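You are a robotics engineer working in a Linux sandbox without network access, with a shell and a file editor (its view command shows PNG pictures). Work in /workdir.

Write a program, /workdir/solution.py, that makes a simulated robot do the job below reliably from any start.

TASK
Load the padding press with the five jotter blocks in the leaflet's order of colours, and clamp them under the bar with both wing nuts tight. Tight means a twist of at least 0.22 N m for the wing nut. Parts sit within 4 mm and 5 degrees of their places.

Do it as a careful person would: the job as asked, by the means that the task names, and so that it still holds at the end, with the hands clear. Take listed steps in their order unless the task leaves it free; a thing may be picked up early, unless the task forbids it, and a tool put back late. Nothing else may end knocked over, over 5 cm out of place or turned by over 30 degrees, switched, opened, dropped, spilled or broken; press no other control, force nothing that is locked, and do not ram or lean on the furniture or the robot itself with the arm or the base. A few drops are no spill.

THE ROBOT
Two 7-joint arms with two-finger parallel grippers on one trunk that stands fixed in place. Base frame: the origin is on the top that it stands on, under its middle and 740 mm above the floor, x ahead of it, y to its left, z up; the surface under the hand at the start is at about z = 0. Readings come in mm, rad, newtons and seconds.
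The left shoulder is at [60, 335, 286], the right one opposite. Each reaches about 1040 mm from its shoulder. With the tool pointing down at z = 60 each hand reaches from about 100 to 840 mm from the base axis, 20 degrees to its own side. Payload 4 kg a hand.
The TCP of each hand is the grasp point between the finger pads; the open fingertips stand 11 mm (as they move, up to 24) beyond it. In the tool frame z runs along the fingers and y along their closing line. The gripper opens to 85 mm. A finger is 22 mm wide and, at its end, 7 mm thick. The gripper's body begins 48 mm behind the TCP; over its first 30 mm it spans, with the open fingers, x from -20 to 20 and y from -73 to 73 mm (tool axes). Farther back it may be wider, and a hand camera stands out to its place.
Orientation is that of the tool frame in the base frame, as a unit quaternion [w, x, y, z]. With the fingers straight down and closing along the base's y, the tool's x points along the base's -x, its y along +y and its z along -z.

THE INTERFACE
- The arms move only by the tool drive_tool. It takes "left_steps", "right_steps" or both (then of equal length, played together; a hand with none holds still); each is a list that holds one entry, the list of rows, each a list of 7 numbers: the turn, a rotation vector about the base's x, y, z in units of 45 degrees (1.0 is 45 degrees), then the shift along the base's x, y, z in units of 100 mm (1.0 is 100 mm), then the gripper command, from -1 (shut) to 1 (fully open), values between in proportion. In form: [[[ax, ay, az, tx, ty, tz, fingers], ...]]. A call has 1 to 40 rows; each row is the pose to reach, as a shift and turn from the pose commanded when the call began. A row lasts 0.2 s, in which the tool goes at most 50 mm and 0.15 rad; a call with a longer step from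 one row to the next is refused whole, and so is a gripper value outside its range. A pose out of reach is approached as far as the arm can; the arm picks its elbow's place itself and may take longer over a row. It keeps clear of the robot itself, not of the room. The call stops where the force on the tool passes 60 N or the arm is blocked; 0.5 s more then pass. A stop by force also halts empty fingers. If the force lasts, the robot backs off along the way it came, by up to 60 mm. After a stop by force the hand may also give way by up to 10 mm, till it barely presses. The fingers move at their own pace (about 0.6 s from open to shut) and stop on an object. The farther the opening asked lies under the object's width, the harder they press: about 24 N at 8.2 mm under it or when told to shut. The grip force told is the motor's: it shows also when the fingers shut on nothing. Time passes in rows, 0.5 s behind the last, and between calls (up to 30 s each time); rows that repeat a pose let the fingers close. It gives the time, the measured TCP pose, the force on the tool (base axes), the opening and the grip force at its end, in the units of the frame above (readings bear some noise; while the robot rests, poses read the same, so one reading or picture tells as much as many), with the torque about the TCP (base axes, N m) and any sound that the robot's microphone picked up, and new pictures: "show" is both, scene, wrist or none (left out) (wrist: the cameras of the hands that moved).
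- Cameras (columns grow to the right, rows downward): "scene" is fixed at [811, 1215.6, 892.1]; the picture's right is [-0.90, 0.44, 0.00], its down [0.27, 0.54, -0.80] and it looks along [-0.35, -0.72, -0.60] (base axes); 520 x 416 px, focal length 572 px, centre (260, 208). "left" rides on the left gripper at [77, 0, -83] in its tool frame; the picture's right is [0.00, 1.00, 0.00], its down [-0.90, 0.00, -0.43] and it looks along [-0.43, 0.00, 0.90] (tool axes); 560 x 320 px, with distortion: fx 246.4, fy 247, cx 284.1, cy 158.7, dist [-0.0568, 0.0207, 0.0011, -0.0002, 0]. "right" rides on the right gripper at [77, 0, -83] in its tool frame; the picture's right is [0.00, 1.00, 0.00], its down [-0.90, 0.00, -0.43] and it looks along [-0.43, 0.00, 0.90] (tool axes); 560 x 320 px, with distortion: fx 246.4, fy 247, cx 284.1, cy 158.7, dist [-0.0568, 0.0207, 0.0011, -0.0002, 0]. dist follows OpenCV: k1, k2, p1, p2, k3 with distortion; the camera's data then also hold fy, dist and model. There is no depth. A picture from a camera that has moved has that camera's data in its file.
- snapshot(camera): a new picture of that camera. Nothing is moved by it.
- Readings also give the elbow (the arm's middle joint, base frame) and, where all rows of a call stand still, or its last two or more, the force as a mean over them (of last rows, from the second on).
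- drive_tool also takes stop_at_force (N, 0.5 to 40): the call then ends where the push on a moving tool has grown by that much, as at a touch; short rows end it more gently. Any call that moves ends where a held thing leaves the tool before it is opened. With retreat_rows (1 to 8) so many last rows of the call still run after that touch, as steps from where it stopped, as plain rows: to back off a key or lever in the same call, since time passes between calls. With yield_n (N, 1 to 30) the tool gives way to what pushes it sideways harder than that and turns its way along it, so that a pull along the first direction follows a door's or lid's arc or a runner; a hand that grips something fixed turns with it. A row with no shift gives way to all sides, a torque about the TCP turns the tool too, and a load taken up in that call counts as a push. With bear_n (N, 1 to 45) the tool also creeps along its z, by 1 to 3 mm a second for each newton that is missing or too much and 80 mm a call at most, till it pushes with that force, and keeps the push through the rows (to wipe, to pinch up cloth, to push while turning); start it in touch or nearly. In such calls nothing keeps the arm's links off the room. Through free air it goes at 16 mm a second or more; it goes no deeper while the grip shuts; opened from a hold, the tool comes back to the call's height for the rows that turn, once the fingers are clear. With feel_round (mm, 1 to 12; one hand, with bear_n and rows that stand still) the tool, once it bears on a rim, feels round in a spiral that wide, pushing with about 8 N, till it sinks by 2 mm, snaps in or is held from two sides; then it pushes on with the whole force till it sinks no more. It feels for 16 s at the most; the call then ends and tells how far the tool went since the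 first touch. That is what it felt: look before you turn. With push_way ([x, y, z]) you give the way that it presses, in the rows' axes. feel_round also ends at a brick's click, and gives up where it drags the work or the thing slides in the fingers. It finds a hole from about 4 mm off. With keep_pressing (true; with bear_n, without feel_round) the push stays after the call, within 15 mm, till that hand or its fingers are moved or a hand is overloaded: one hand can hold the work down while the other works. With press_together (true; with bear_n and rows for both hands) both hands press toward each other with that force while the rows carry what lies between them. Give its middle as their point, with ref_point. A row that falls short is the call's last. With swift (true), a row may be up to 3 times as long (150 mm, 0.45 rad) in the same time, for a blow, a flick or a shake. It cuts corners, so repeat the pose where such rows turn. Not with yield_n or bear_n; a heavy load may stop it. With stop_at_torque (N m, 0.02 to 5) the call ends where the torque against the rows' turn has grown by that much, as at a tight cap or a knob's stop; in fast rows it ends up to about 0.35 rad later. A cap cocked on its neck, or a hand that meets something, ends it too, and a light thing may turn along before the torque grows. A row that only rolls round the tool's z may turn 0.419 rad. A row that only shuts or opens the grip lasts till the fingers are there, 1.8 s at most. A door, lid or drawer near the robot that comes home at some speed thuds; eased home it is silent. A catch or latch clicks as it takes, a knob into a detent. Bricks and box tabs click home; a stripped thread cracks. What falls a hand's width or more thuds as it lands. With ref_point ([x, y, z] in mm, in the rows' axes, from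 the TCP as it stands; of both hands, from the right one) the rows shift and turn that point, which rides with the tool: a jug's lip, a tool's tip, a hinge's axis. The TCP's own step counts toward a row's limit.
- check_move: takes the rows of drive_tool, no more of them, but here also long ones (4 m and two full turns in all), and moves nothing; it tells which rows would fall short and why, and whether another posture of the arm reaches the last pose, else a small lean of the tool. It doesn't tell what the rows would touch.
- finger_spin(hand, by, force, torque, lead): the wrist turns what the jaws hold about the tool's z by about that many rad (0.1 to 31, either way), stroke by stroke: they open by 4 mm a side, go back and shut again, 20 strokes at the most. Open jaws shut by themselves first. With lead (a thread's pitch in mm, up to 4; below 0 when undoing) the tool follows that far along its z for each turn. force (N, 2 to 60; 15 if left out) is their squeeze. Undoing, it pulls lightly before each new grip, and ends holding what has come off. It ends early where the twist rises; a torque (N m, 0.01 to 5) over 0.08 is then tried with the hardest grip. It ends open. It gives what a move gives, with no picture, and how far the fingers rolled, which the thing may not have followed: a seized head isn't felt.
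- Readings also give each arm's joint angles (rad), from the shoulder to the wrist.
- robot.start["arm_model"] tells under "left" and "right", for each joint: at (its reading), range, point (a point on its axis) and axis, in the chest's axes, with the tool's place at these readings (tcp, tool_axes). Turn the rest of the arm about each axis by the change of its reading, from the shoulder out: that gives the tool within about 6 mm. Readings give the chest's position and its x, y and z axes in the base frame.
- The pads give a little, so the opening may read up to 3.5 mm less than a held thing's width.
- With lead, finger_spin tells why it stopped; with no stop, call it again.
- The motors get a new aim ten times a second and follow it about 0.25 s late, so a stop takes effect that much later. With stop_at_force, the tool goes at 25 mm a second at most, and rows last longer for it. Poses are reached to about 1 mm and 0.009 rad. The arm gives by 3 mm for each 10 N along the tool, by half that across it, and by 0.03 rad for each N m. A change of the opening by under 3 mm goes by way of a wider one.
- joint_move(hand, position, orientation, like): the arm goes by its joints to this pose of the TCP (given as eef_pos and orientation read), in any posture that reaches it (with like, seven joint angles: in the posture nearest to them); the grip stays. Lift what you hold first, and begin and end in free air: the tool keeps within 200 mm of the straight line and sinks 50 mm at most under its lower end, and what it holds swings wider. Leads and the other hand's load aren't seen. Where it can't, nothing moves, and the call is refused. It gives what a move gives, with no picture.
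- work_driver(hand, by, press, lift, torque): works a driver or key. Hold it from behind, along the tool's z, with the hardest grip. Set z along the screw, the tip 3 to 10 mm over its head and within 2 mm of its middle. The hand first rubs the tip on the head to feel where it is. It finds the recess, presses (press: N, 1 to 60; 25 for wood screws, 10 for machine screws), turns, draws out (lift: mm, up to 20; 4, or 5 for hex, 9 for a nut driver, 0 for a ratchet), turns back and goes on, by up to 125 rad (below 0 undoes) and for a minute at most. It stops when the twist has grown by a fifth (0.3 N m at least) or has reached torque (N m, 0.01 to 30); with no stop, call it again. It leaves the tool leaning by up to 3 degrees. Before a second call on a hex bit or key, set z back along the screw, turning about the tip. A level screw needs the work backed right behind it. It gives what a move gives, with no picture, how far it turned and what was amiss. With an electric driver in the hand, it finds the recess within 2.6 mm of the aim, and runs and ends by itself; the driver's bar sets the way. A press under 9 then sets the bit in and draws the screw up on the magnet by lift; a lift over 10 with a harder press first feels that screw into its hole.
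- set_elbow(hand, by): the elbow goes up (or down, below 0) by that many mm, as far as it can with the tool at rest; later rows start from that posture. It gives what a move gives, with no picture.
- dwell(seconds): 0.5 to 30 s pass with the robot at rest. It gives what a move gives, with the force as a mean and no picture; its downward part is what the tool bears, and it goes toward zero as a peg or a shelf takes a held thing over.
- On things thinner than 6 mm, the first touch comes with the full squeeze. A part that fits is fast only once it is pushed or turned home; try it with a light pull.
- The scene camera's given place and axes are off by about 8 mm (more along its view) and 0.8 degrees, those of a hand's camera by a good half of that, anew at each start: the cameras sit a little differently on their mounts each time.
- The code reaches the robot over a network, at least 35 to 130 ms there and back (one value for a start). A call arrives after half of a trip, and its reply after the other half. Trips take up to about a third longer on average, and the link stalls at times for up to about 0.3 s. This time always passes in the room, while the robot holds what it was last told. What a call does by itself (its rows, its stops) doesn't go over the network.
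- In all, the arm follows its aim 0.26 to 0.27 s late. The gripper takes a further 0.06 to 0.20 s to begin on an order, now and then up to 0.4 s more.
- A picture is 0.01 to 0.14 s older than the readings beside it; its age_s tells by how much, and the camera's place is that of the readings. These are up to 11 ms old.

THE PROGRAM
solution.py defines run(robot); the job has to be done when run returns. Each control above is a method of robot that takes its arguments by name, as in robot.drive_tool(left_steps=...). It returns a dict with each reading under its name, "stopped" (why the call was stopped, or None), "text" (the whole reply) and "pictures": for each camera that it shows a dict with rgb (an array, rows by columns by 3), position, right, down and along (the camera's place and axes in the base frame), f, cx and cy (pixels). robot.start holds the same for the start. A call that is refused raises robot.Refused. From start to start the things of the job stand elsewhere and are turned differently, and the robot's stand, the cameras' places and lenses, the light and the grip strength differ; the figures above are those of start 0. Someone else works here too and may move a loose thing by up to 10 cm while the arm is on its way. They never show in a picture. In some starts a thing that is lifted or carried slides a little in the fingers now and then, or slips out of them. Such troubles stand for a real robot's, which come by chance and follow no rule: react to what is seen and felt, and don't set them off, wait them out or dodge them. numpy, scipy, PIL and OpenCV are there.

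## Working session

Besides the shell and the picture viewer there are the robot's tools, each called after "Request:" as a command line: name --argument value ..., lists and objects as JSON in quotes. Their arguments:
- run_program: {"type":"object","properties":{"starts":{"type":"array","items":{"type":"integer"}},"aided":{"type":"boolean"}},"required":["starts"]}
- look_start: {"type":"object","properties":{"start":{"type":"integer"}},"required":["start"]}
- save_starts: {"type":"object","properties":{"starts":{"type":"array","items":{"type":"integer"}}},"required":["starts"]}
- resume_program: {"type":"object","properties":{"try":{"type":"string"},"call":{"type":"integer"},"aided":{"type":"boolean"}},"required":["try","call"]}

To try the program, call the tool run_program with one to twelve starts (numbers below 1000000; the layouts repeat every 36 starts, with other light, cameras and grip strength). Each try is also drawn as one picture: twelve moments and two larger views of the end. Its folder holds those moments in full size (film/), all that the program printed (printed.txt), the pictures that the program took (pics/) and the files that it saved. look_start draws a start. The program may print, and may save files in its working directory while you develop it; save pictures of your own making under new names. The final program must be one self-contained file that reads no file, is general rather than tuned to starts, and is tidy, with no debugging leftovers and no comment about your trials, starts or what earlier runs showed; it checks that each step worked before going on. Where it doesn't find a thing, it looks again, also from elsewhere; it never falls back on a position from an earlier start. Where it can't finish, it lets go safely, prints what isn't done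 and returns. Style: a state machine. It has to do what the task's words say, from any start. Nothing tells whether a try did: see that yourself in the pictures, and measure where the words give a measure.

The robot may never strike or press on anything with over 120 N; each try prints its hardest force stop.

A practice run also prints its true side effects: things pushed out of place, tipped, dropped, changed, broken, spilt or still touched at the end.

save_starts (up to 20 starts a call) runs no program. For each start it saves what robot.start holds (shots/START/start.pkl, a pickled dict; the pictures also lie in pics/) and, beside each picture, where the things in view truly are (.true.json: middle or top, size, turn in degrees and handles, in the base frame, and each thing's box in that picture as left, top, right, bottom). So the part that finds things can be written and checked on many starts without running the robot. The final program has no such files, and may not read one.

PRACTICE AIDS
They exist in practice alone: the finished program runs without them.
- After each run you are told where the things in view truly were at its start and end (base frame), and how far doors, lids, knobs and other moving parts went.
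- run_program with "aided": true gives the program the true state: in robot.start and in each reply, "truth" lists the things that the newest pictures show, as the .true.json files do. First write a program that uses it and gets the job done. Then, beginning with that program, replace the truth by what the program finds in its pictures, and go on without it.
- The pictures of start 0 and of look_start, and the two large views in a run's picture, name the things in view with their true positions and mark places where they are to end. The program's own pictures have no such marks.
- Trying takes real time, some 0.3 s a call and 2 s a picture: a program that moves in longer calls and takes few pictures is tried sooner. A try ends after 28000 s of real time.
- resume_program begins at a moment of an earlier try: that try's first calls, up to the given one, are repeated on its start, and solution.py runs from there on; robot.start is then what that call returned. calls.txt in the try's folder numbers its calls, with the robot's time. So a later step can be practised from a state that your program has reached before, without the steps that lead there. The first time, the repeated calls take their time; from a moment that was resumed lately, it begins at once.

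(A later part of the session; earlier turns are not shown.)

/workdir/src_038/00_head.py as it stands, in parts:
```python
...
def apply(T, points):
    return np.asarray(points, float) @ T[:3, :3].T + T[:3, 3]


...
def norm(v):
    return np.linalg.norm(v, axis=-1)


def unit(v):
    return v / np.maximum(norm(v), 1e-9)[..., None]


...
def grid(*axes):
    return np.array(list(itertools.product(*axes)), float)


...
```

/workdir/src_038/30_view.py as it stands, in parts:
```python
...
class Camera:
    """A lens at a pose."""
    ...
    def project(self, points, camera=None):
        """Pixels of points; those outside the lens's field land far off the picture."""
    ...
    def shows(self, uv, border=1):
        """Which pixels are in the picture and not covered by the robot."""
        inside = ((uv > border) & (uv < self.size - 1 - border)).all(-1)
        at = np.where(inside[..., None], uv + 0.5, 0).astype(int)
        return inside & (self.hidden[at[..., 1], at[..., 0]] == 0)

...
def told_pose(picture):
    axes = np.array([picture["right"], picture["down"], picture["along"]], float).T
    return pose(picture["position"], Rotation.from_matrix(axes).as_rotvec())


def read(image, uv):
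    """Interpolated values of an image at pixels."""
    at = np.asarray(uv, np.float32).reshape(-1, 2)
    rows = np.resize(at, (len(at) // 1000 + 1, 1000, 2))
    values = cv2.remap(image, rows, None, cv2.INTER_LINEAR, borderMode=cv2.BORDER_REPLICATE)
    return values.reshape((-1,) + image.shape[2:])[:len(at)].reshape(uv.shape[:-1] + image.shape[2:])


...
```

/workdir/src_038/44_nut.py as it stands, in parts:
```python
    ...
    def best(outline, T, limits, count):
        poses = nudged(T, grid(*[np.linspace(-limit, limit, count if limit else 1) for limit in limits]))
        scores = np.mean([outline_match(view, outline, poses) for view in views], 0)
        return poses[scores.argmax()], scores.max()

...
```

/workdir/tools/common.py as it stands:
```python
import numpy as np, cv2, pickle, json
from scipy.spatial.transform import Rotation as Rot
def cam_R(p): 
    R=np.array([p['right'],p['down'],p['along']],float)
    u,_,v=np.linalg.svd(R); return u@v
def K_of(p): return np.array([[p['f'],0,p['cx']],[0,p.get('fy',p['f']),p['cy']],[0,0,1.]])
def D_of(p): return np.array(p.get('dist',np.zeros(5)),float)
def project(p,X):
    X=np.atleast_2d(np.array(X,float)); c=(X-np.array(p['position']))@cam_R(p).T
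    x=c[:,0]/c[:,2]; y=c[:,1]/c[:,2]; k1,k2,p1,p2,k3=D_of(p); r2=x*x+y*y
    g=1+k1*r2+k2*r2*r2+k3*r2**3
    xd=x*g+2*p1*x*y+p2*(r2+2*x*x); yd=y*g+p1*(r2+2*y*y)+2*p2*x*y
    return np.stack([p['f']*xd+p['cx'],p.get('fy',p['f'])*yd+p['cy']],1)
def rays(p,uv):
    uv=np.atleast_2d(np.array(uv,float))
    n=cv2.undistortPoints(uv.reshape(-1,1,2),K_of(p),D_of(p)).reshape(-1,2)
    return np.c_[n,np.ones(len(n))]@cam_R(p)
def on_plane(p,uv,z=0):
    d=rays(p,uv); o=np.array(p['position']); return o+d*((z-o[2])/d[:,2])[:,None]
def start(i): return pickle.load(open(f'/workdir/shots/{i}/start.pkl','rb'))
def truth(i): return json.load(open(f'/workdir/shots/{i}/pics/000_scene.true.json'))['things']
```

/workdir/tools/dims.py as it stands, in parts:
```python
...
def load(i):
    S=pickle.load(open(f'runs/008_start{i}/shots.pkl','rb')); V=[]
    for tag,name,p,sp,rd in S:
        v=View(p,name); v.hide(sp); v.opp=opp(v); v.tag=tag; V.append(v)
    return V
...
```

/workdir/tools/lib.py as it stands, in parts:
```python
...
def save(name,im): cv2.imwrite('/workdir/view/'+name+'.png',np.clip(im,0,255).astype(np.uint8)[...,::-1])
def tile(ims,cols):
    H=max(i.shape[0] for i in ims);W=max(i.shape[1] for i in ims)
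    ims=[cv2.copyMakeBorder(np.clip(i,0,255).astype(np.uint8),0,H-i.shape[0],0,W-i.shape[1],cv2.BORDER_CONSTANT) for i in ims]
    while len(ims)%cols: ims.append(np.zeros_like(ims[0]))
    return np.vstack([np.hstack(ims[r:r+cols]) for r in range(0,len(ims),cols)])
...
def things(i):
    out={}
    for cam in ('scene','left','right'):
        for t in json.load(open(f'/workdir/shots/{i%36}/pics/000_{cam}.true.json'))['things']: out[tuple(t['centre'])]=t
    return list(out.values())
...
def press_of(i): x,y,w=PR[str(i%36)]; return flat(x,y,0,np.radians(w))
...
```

View /workdir/view/ends.png

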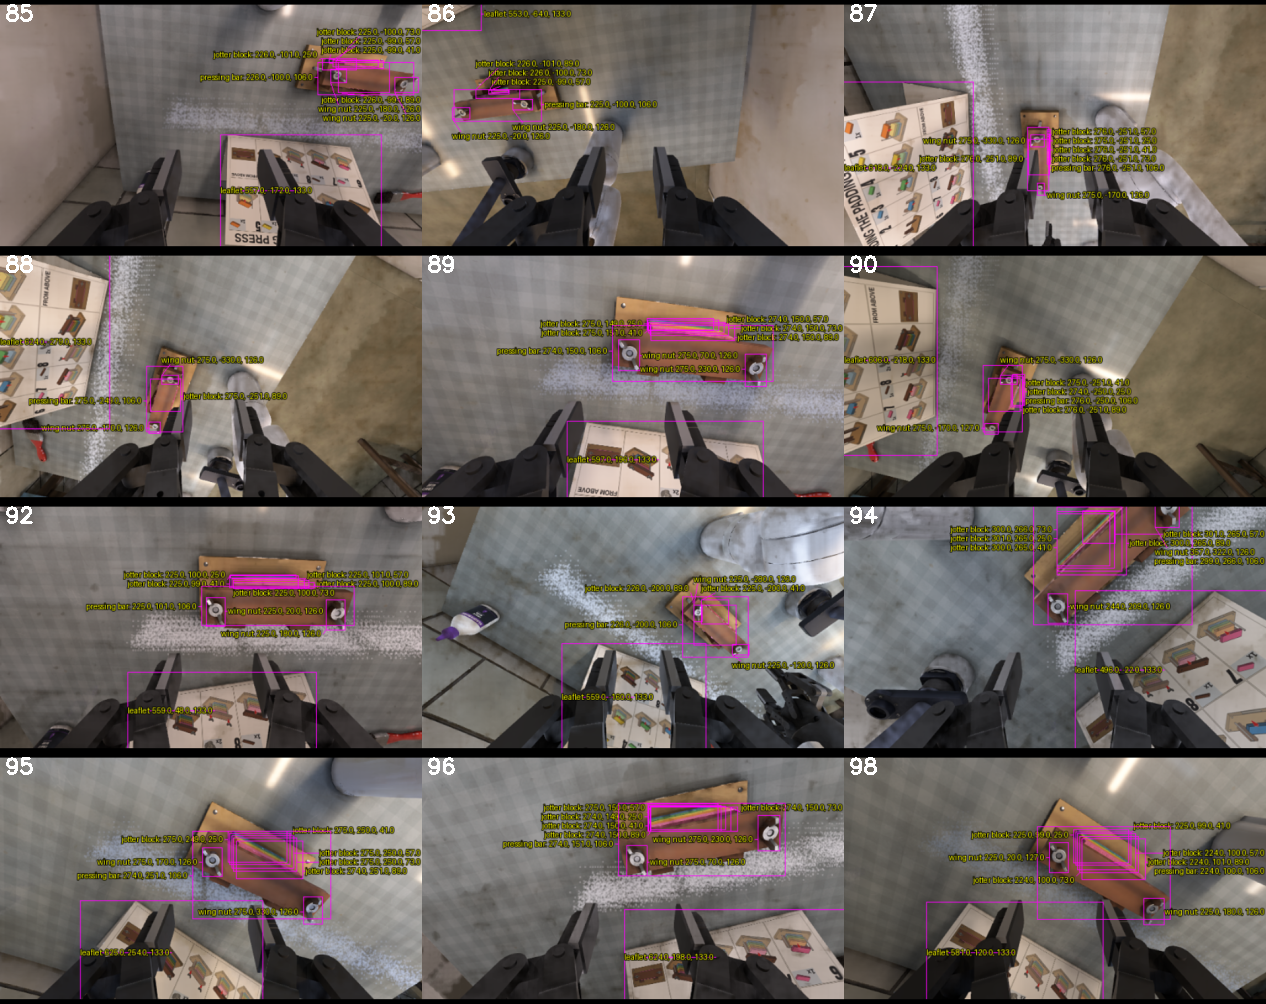

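```bash
cd /workdir; export OMP_NUM_THREADS=1; cat > /tmp/e.py <<'E'
from lib import *
import os
ims=[]
for d in sorted(glob.glob('/workdir/runs/038_start*')):
    i=int(d.split('start')[1]); P=press_of(i); best=None
    fs=[f for f in sorted(glob.glob(d+'/pics/*.json')) if 'scene' not in f and 'true' not in f][-14:]
    for f in fs:
        j=json.load(open(f)); j['rgb']=cv2.imread(f[:-5]+'.png')[...,::-1]
        c=Camera(j,told_pose(j))
        for y in (-27.5,27.5):
            mid=apply(P,(0,y,58)); face=unit(c.eye-mid)@P[:3,1]*np.sign(y)
            pts=apply(P,grid((-25,25),[y],(18,98))); uv=c.project(pts)
            sc=face/norm(c.eye-mid)*c.shows(uv).all()*(uv[:,1]<215).all()
            if best is None or sc>best[0]: best=(sc,c,j['rgb'],y,f)
    _,c,rgb,y,f=best
    u,w=np.meshgrid(np.linspace(-75,75,200),np.linspace(125,0,170))
    im=read(np.ascontiguousarray(rgb),c.project(apply(P,np.c_[u.ravel(),np.full(u.size,y),w.ravel()]))).reshape(170,200,3).copy()
    cv2.putText(im,str(i),(3,16),0,.55,(255,255,255),2); ims.append(cv2.copyMakeBorder(im,2,2,2,2,cv2.BORDER_CONSTANT))
save('sides',tile(ims,6))
E
PYTHONPATH=$PYTHONPATH:tools timeout 200 python3 /tmp/e.py
```

```text
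(no output)
```

View /workdir/view/sides.png

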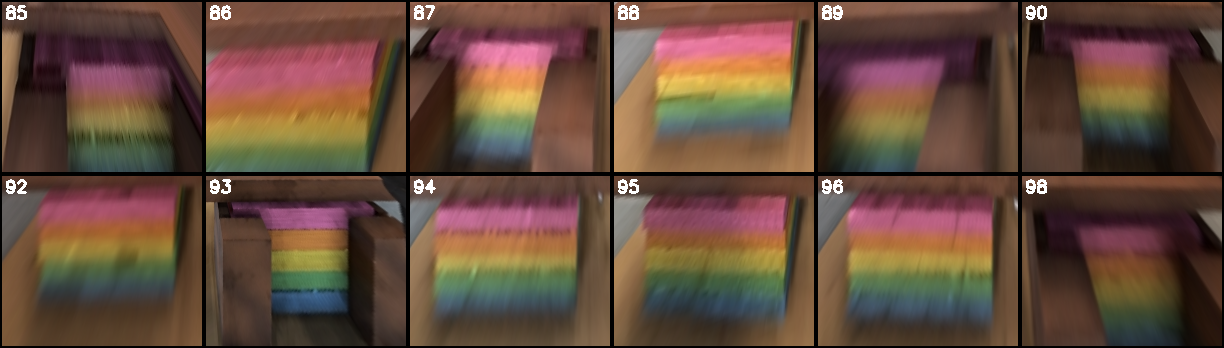

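Request:
run_program --starts '[99,100,101,102,103,104,105,106,107,108,109,112]'

```text
start 99: the program ran to its end; ended at 1289 s after 706 calls; force stops 0; side effects: none; picture: runs/039_start99/film.png
truly, at the start (base frame, mm): jotter block middle [586.0, 295.0, 8.0], turned 110.0 degrees; jotter block middle [157.0, 56.0, 8.0], turned 155.0 degrees; jotter block middle [432.0, 381.0, 8.0], turned 153.0 degrees; jotter block middle [660.0, 486.0, 8.0], turned -94.0 degrees; jotter block middle [507.0, 598.0, 8.0], turned -119.0 degrees; pressing bar middle [271.0, -8.0, 9.0], turned 54.0 degrees; wing nut middle [75.0, -54.0, 11.0], turned 144.0 degrees; leaflet middle [515.0, -62.0, 133.0], turned -129.0 degrees
truly, at the end (base frame, mm): jotter block middle [300.0, 193.0, 25.0], turned 45.0 degrees; jotter block middle [301.0, 194.0, 41.0], turned -135.0 degrees; jotter block middle [301.0, 194.0, 57.0], turned 45.0 degrees; jotter block middle [300.0, 195.0, 73.0], turned -135.0 degrees; jotter block middle [302.0, 195.0, 89.0], turned -135.0 degrees; pressing bar middle [300.0, 196.0, 106.0], turned 45.0 degrees; wing nut middle [357.0, 251.0, 126.0], turned -103.0 degrees; wing nut middle [244.0, 138.0, 126.0], turned -17.0 degrees; leaflet middle [515.0, -62.0, 133.0], turned -129.0 degrees; glue bottle middle [237.0, -477.0, 88.0], turned -135.0 degrees
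The leaflet's order: blue, green, yellow, orange, pink
Setback: the green block slipped out of the fingers.
Setback: the fingers do not get down beside the yellow block.
Setback: the pink block does not lie as it did a moment ago.
Setback: the pink block slipped out of the fingers.
Setback: the wing nut is not where it was seen.
Setback: the wing nut is not where it was seen.
Setback: the wing nut slipped out of the fingers.
Done: the blocks are clamped under the bar, and both nuts resist 0.42 N m.

start 100: the program ran to its end; ended at 1181 s after 710 calls; force stops 0; side effects: none; picture: runs/039_start100/film.png
truly, at the start (base frame, mm): jotter block middle [430.0, 161.0, 8.0], turned -37.0 degrees; jotter block middle [191.0, -146.0, 8.0], turned -56.0 degrees; jotter block middle [349.0, 362.0, 8.0], turned -133.0 degrees; jotter block middle [308.0, 582.0, 8.0], turned -49.0 degrees; jotter block middle [177.0, 378.0, 8.0], turned -93.0 degrees; pressing bar middle [187.0, 75.0, 9.0], turned 96.0 degrees; wing nut middle [324.0, -325.0, 11.0], turned -145.0 degrees; wing nut middle [432.0, -53.0, 11.0], turned 86.0 degrees; leaflet middle [611.0, 232.0, 133.0], turned -89.0 degrees
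truly, at the end (base frame, mm): jotter block middle [276.0, 150.0, 25.0], turned 90.0 degrees; jotter block middle [275.0, 150.0, 41.0], turned 90.0 degrees; jotter block middle [275.0, 151.0, 57.0], turned -90.0 degrees; jotter block middle [275.0, 151.0, 73.0], turned -90.0 degrees; jotter block middle [275.0, 151.0, 89.0], turned -90.0 degrees; pressing bar middle [274.0, 149.0, 106.0], turned -90.0 degrees; wing nut middle [275.0, 70.0, 126.0], turned 41.0 degrees; wing nut middle [275.0, 230.0, 126.0], turned 144.0 degrees; leaflet middle [611.0, 232.0, 133.0], turned -89.0 degrees
The leaflet's order: blue, green, yellow, orange, pink
Done: the blocks are clamped under the bar, and both nuts resist 0.42 N m.

start 101: the program ran to its end; ended at 1188 s after 729 calls; force stops 0; side effects: none; picture: runs/039_start101/film.png
truly, at the start (base frame, mm): jotter block middle [360.0, -62.0, 8.0], turned -8.0 degrees; jotter block middle [132.0, -450.0, 8.0], turned -4.0 degrees; jotter block middle [186.0, -9.0, 8.0], turned 65.0 degrees; jotter block middle [406.0, 59.0, 8.0], turned 33.0 degrees; jotter block middle [197.0, 118.0, 8.0], turned 16.0 degrees; pressing bar middle [387.0, -461.0, 9.0], turned -120.0 degrees; wing nut middle [372.0, -223.0, 11.0], turned 159.0 degrees; wing nut middle [186.0, -520.0, 11.0], turned -101.0 degrees; leaflet middle [604.0, -159.0, 133.0], turned -83.0 degrees
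truly, at the end (base frame, mm): jotter block middle [276.0, -250.0, 25.0], turned -90.0 degrees; jotter block middle [276.0, -251.0, 41.0], turned -90.0 degrees; jotter block middle [275.0, -249.0, 57.0], turned 90.0 degrees; jotter block middle [276.0, -250.0, 73.0], turned 90.0 degrees; jotter block middle [276.0, -250.0, 89.0], turned 90.0 degrees; pressing bar middle [276.0, -250.0, 106.0], turned -90.0 degrees; wing nut middle [275.0, -170.0, 126.0], turned -88.0 degrees; wing nut middle [275.0, -330.0, 126.0], turned -172.0 degrees; leaflet middle [604.0, -159.0, 133.0], turned -83.0 degrees
The leaflet's order: blue, green, yellow, orange, pink
Setback: the green block slipped out of the fingers.
Done: the blocks are clamped under the bar, and both nuts resist 0.42 N m.

start 102: the program ran to its end; ended at 995 s after 543 calls; force stops 0; side effects: none; picture: runs/039_start102/film.png
truly, at the start (base frame, mm): jotter block middle [290.0, 11.0, 8.0], turned 105.0 degrees; jotter block middle [421.0, -120.0, 8.0], turned 78.0 degrees; jotter block middle [100.0, -129.0, 8.0], turned -46.0 degrees; jotter block middle [144.0, 241.0, 8.0], turned 134.0 degrees; jotter block middle [161.0, 82.0, 8.0], turned 108.0 degrees; pressing bar middle [654.0, -393.0, 9.0], turned 145.0 degrees; wing nut middle [475.0, -579.0, 11.0], turned -19.0 degrees; wing nut middle [435.0, -292.0, 11.0], turned -12.0 degrees; leaflet middle [544.0, 34.0, 133.0], turned -39.0 degrees
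truly, at the end (base frame, mm): jotter block middle [302.0, -195.0, 25.0], turned -45.0 degrees; jotter block middle [301.0, -194.0, 41.0], turned 136.0 degrees; jotter block middle [302.0, -194.0, 57.0], turned -45.0 degrees; jotter block middle [301.0, -194.0, 73.0], turned 136.0 degrees; jotter block middle [302.0, -195.0, 89.0], turned 135.0 degrees; pressing bar middle [301.0, -195.0, 106.0], turned 135.0 degrees; wing nut middle [357.0, -251.0, 126.0], turned -45.0 degrees; wing nut middle [244.0, -138.0, 126.0], turned 109.0 degrees; leaflet middle [544.0, 34.0, 133.0], turned -39.0 degrees; paint brush middle [286.0, 428.0, 8.0], turned -33.0 degrees
The leaflet's order: blue, green, yellow, orange, pink
Done: the blocks are clamped under the bar, and both nuts resist 0.42 N m.

start 103: the program ran to its end; ended at 1224 s after 699 calls; force stops 0; side effects: none; picture: runs/039_start103/film.png
truly, at the start (base frame, mm): jotter block middle [340.0, -49.0, 8.0], turned 136.0 degrees; jotter block middle [41.0, -460.0, 8.0], turned -50.0 degrees; jotter block middle [146.0, -43.0, 8.0], turned -92.0 degrees; jotter block middle [126.0, 137.0, 8.0], turned -107.0 degrees; pressing bar middle [376.0, -533.0, 9.0], turned 88.0 degrees; wing nut middle [234.0, -675.0, 11.0], turned 141.0 degrees; wing nut middle [429.0, -352.0, 11.0], turned -120.0 degrees; leaflet middle [593.0, -263.0, 133.0], turned -91.0 degrees; paint brush middle [705.0, 200.0, 8.0], turned -78.0 degrees
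truly, at the end (base frame, mm): jotter block middle [276.0, -249.0, 25.0], turned 90.0 degrees; jotter block middle [275.0, -251.0, 41.0], turned -90.0 degrees; jotter block middle [276.0, -250.0, 57.0], turned -90.0 degrees; jotter block middle [275.0, -250.0, 73.0], turned -89.0 degrees; jotter block middle [275.0, -251.0, 89.0], turned -89.0 degrees; pressing bar middle [275.0, -250.0, 106.0], turned 91.0 degrees; wing nut middle [275.0, -330.0, 126.0], turned 39.0 degrees; wing nut middle [275.0, -170.0, 126.0], turned 112.0 degrees; leaflet middle [593.0, -263.0, 133.0], turned -91.0 degrees
The leaflet's order: blue, green, yellow, orange, pink
Setback: the yellow block slipped out of the fingers.
Setback: the pink block slipped out of the fingers.
Setback: the wing nut slipped out of the fingers.
Setback: the wing nut slipped out of the fingers.
Done: the blocks are clamped under the bar, and both nuts resist 0.42 N m.

start 104: the program ran to its end; ended at 1599 s after 948 calls; force stops 0; side effects: none; picture: runs/039_start104/film.png
truly, at the start (base frame, mm): jotter block middle [371.0, 72.0, 8.0], turned -45.0 degrees; jotter block middle [201.0, -263.0, 8.0], turned 52.0 degrees; jotter block middle [202.0, 137.0, 8.0], turned 45.0 degrees; jotter block middle [396.0, 352.0, 8.0], turned -112.0 degrees; jotter block middle [71.0, 182.0, 8.0], turned -76.0 degrees; pressing bar middle [129.0, -66.0, 9.0], turned 81.0 degrees; wing nut middle [189.0, -426.0, 11.0], turned 148.0 degrees; wing nut middle [279.0, -397.0, 11.0], turned 18.0 degrees; leaflet middle [572.0, -66.0, 133.0], turned -97.0 degrees; glue bottle middle [655.0, -570.0, 88.0], turned -90.0 degrees
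truly, at the end (base frame, mm): jotter block middle [226.0, -51.0, 25.0], turned -90.0 degrees; jotter block middle [226.0, -50.0, 41.0], turned 90.0 degrees; jotter block middle [226.0, -50.0, 57.0], turned 90.0 degrees; jotter block middle [224.0, -51.0, 73.0], turned 90.0 degrees; jotter block middle [226.0, -51.0, 89.0], turned -90.0 degrees; pressing bar middle [226.0, -51.0, 106.0], turned 90.0 degrees; wing nut middle [225.0, -130.0, 126.0], turned 150.0 degrees; wing nut middle [225.0, 30.0, 126.0], turned 84.0 degrees; leaflet middle [572.0, -66.0, 133.0], turned -97.0 degrees
The leaflet's order: blue, green, yellow, orange, pink
Setback: the left camera's views of the press do not agree.
Setback: the blue block does not lie as it did a moment ago.
Setback: the orange block slipped out of the fingers.
Setback: the orange block slipped out of the fingers.
Setback: the orange block slipped out of the fingers.
Setback: the fingers do not get down beside the orange block.
Setback: the bar slipped out of the fingers.
Setback: the fingers do not get down beside the wing nut.
Done: the blocks are clamped under the bar, and both nuts resist 0.42 N m.

start 105: the program ran to its end; ended at 1251 s after 728 calls; force stops 0; side effects: none; picture: runs/039_start105/film.png
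truly, at the start (base frame, mm): jotter block middle [287.0, 416.0, 8.0], turned -14.0 degrees; jotter block middle [309.0, -85.0, 8.0], turned -96.0 degrees; jotter block middle [169.0, 348.0, 8.0], turned -77.0 degrees; jotter block middle [353.0, 541.0, 8.0], turned 137.0 degrees; jotter block middle [188.0, 594.0, 8.0], turned -20.0 degrees; pressing bar middle [352.0, -270.0, 9.0], turned 99.0 degrees; wing nut middle [176.0, -183.0, 11.0], turned 5.0 degrees; wing nut middle [175.0, 5.0, 11.0], turned -103.0 degrees; leaflet middle [597.0, 242.0, 133.0], turned -90.0 degrees
truly, at the end (base frame, mm): jotter block middle [275.0, 150.0, 25.0], turned -90.0 degrees; jotter block middle [276.0, 150.0, 41.0], turned -90.0 degrees; jotter block middle [276.0, 150.0, 57.0], turned -90.0 degrees; jotter block middle [276.0, 151.0, 73.0], turned 90.0 degrees; jotter block middle [276.0, 150.0, 89.0], turned -90.0 degrees; pressing bar middle [274.0, 150.0, 106.0], turned 90.0 degrees; wing nut middle [275.0, 230.0, 126.0], turned 156.0 degrees; wing nut middle [275.0, 70.0, 126.0], turned 42.0 degrees; leaflet middle [597.0, 242.0, 133.0], turned -90.0 degrees
The leaflet's order: blue, green, yellow, orange, pink
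Setback: the yellow block slipped out of the fingers.
Setback: the orange block slipped out of the fingers.
Setback: the pink block slipped out of the fingers.
Setback: the pink block slipped out of the fingers.
Setback: the bar does not lie as it did a moment ago.
Done: the blocks are clamped under the bar, and both nuts resist 0.42 N m.

start 106: the program ran to its end; ended at 1039 s after 572 calls; force stops 0; side effects: none; picture: runs/039_start106/film.png
truly, at the start (base frame, mm): jotter block middle [341.0, 595.0, 8.0], turned -80.0 degrees; jotter block middle [174.0, 12.0, 8.0], turned -85.0 degrees; jotter block middle [149.0, 236.0, 8.0], turned 97.0 degrees; jotter block middle [303.0, 457.0, 8.0], turned 106.0 degrees; jotter block middle [146.0, 596.0, 8.0], turned -154.0 degrees; pressing bar middle [320.0, -31.0, 9.0], turned -126.0 degrees; wing nut middle [202.0, -165.0, 11.0], turned 75.0 degrees; leaflet middle [608.0, 220.0, 133.0], turned -85.0 degrees
truly, at the end (base frame, mm): jotter block middle [275.0, 249.0, 26.0], turned -90.0 degrees; jotter block middle [275.0, 250.0, 41.0], turned -90.0 degrees; jotter block middle [275.0, 249.0, 57.0], turned 90.0 degrees; jotter block middle [275.0, 251.0, 73.0], turned -90.0 degrees; jotter block middle [275.0, 249.0, 89.0], turned 90.0 degrees; pressing bar middle [275.0, 250.0, 106.0], turned -90.0 degrees; wing nut middle [275.0, 330.0, 126.0], turned 37.0 degrees; wing nut middle [275.0, 170.0, 127.0], turned -93.0 degrees; leaflet middle [608.0, 220.0, 133.0], turned -85.0 degrees
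The leaflet's order: blue, green, yellow, orange, pink
Setback: the blue block does not lie as it did a moment ago.
Setback: a move was refused: it found no way there; nothing moved.
Done: the blocks are clamped under the bar, and both nuts resist 0.42 N m.

start 107: the program ran to its end; ended at 1068 s after 576 calls; force stops 0; side effects: none; picture: runs/039_start107/film.png
truly, at the start (base frame, mm): jotter block middle [179.0, -62.0, 8.0], turned 39.0 degrees; jotter block middle [175.0, -301.0, 8.0], turned 119.0 degrees; jotter block middle [47.0, -189.0, 8.0], turned -102.0 degrees; jotter block middle [174.0, 189.0, 8.0], turned 101.0 degrees; jotter block middle [146.0, 24.0, 8.0], turned -134.0 degrees; pressing bar middle [604.0, -362.0, 9.0], turned -136.0 degrees; wing nut middle [399.0, -526.0, 11.0], turned 165.0 degrees; wing nut middle [377.0, -413.0, 11.0], turned 178.0 degrees; leaflet middle [449.0, -58.0, 133.0], turned -44.0 degrees
truly, at the end (base frame, mm): jotter block middle [302.0, -194.0, 25.0], turned 135.0 degrees; jotter block middle [300.0, -193.0, 41.0], turned -45.0 degrees; jotter block middle [301.0, -194.0, 57.0], turned 135.0 degrees; jotter block middle [300.0, -194.0, 73.0], turned 135.0 degrees; jotter block middle [301.0, -194.0, 89.0], turned 135.0 degrees; pressing bar middle [302.0, -195.0, 106.0], turned -45.0 degrees; wing nut middle [357.0, -251.0, 126.0], turned -62.0 degrees; wing nut middle [244.0, -138.0, 126.0], turned -46.0 degrees; leaflet middle [449.0, -58.0, 133.0], turned -44.0 degrees; paint brush middle [286.0, 428.0, 8.0], turned -33.0 degrees
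The leaflet's order: blue, green, yellow, orange, pink
Setback: the orange block does not lie as it did a moment ago.
Done: the blocks are clamped under the bar, and both nuts resist 0.42 N m.

start 108: the program ran to its end; ended at 1041 s after 571 calls; force stops 0; side effects: none; picture: runs/039_start108/film.png
truly, at the start (base frame, mm): jotter block middle [513.0, 239.0, 8.0], turned -83.0 degrees; jotter block middle [67.0, 194.0, 8.0], turned -44.0 degrees; jotter block middle [376.0, 432.0, 8.0], turned 81.0 degrees; jotter block middle [615.0, 385.0, 8.0], turned 140.0 degrees; jotter block middle [528.0, 535.0, 8.0], turned 12.0 degrees; pressing bar middle [267.0, 22.0, 9.0], turned -178.0 degrees; wing nut middle [241.0, -149.0, 11.0], turned -87.0 degrees; wing nut middle [12.0, -134.0, 11.0], turned -121.0 degrees; leaflet middle [589.0, 5.0, 133.0], turned -145.0 degrees
truly, at the end (base frame, mm): jotter block middle [300.0, 195.0, 25.0], turned -135.0 degrees; jotter block middle [300.0, 194.0, 41.0], turned 45.0 degrees; jotter block middle [301.0, 195.0, 57.0], turned 45.0 degrees; jotter block middle [300.0, 195.0, 73.0], turned 45.0 degrees; jotter block middle [301.0, 195.0, 89.0], turned 45.0 degrees; pressing bar middle [300.0, 195.0, 106.0], turned -135.0 degrees; wing nut middle [357.0, 251.0, 126.0], turned -115.0 degrees; wing nut middle [244.0, 138.0, 127.0], turned 58.0 degrees; leaflet middle [589.0, 5.0, 133.0], turned -145.0 degrees
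The leaflet's order: blue, green, yellow, orange, pink
Setback: the green block slipped out of the fingers.
Setback: the wing nut slipped out of the fingers.
Done: the blocks are clamped under the bar, and both nuts resist 0.42 N m.

start 109: the program ran to its end; ended at 1092 s after 628 calls; force stops 0; side effects: none; picture: runs/039_start109/film.png
truly, at the start (base frame, mm): jotter block middle [315.0, -51.0, 8.0], turned -78.0 degrees; jotter block middle [-55.0, -239.0, 8.0], turned 9.0 degrees; jotter block middle [223.0, 87.0, 8.0], turned 47.0 degrees; jotter block middle [296.0, 256.0, 8.0], turned 115.0 degrees; jotter block middle [43.0, 159.0, 8.0], turned 29.0 degrees; pressing bar middle [218.0, -566.0, 9.0], turned -42.0 degrees; wing nut middle [290.0, -202.0, 11.0], turned -60.0 degrees; wing nut middle [-66.0, -358.0, 11.0], turned -51.0 degrees; leaflet middle [514.0, -122.0, 133.0], turned -89.0 degrees
truly, at the end (base frame, mm): jotter block middle [176.0, -150.0, 26.0], turned -90.0 degrees; jotter block middle [176.0, -150.0, 41.0], turned 90.0 degrees; jotter block middle [175.0, -151.0, 57.0], turned -90.0 degrees; jotter block middle [176.0, -151.0, 73.0], turned -90.0 degrees; jotter block middle [176.0, -151.0, 89.0], turned -90.0 degrees; pressing bar middle [175.0, -150.0, 106.0], turned 90.0 degrees; wing nut middle [175.0, -70.0, 127.0], turned 59.0 degrees; wing nut middle [175.0, -230.0, 126.0], turned 74.0 degrees; leaflet middle [514.0, -122.0, 133.0], turned -89.0 degrees
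The leaflet's order: blue, green, yellow, orange, pink
Setback: the fingers do not get down beside the pink block.
Done: the blocks are clamped under the bar, and both nuts resist 0.42 N m.

start 112: the program ran to its end; ended at 1149 s after 635 calls; force stops 0; side effects: none; picture: runs/039_start112/film.png
truly, at the start (base frame, mm): jotter block middle [96.0, -118.0, 8.0], turned 17.0 degrees; jotter block middle [-112.0, 63.0, 8.0], turned -88.0 degrees; jotter block middle [363.0, 142.0, 8.0], turned 39.0 degrees; jotter block middle [253.0, -128.0, 8.0], turned 41.0 degrees; jotter block middle [380.0, -214.0, 8.0], turned -152.0 degrees; pressing bar middle [-188.0, 270.0, 9.0], turned -141.0 degrees; wing nut middle [93.0, 252.0, 11.0], turned -59.0 degrees; wing nut middle [-79.0, 198.0, 11.0], turned 84.0 degrees
truly, at the end (base frame, mm): jotter block middle [52.0, 123.0, 25.0], turned -45.0 degrees; jotter block middle [53.0, 123.0, 41.0], turned -45.0 degrees; jotter block middle [53.0, 123.0, 57.0], turned 135.0 degrees; jotter block middle [52.0, 124.0, 73.0], turned 135.0 degrees; jotter block middle [52.0, 124.0, 89.0], turned -45.0 degrees; pressing bar middle [52.0, 124.0, 106.0], turned 135.0 degrees; wing nut middle [110.0, 67.0, 126.0], turned -32.0 degrees; wing nut middle [-4.0, 180.0, 126.0], turned 129.0 degrees; leaflet middle [-167.0, -132.0, 133.0], turned 137.0 degrees
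The leaflet's order: blue, green, yellow, orange, pink
Setback: the wing nut slipped out of the fingers.
Setback: the wing nut slipped out of the fingers.
Setback: the wing nut does not lie as it did a moment ago.
Setback: a move was refused: it found no way there; nothing moved.
Setback: the wing nut slipped out of the fingers.
Done: the blocks are clamped under the bar, and both nuts resist 0.42 N m.
```

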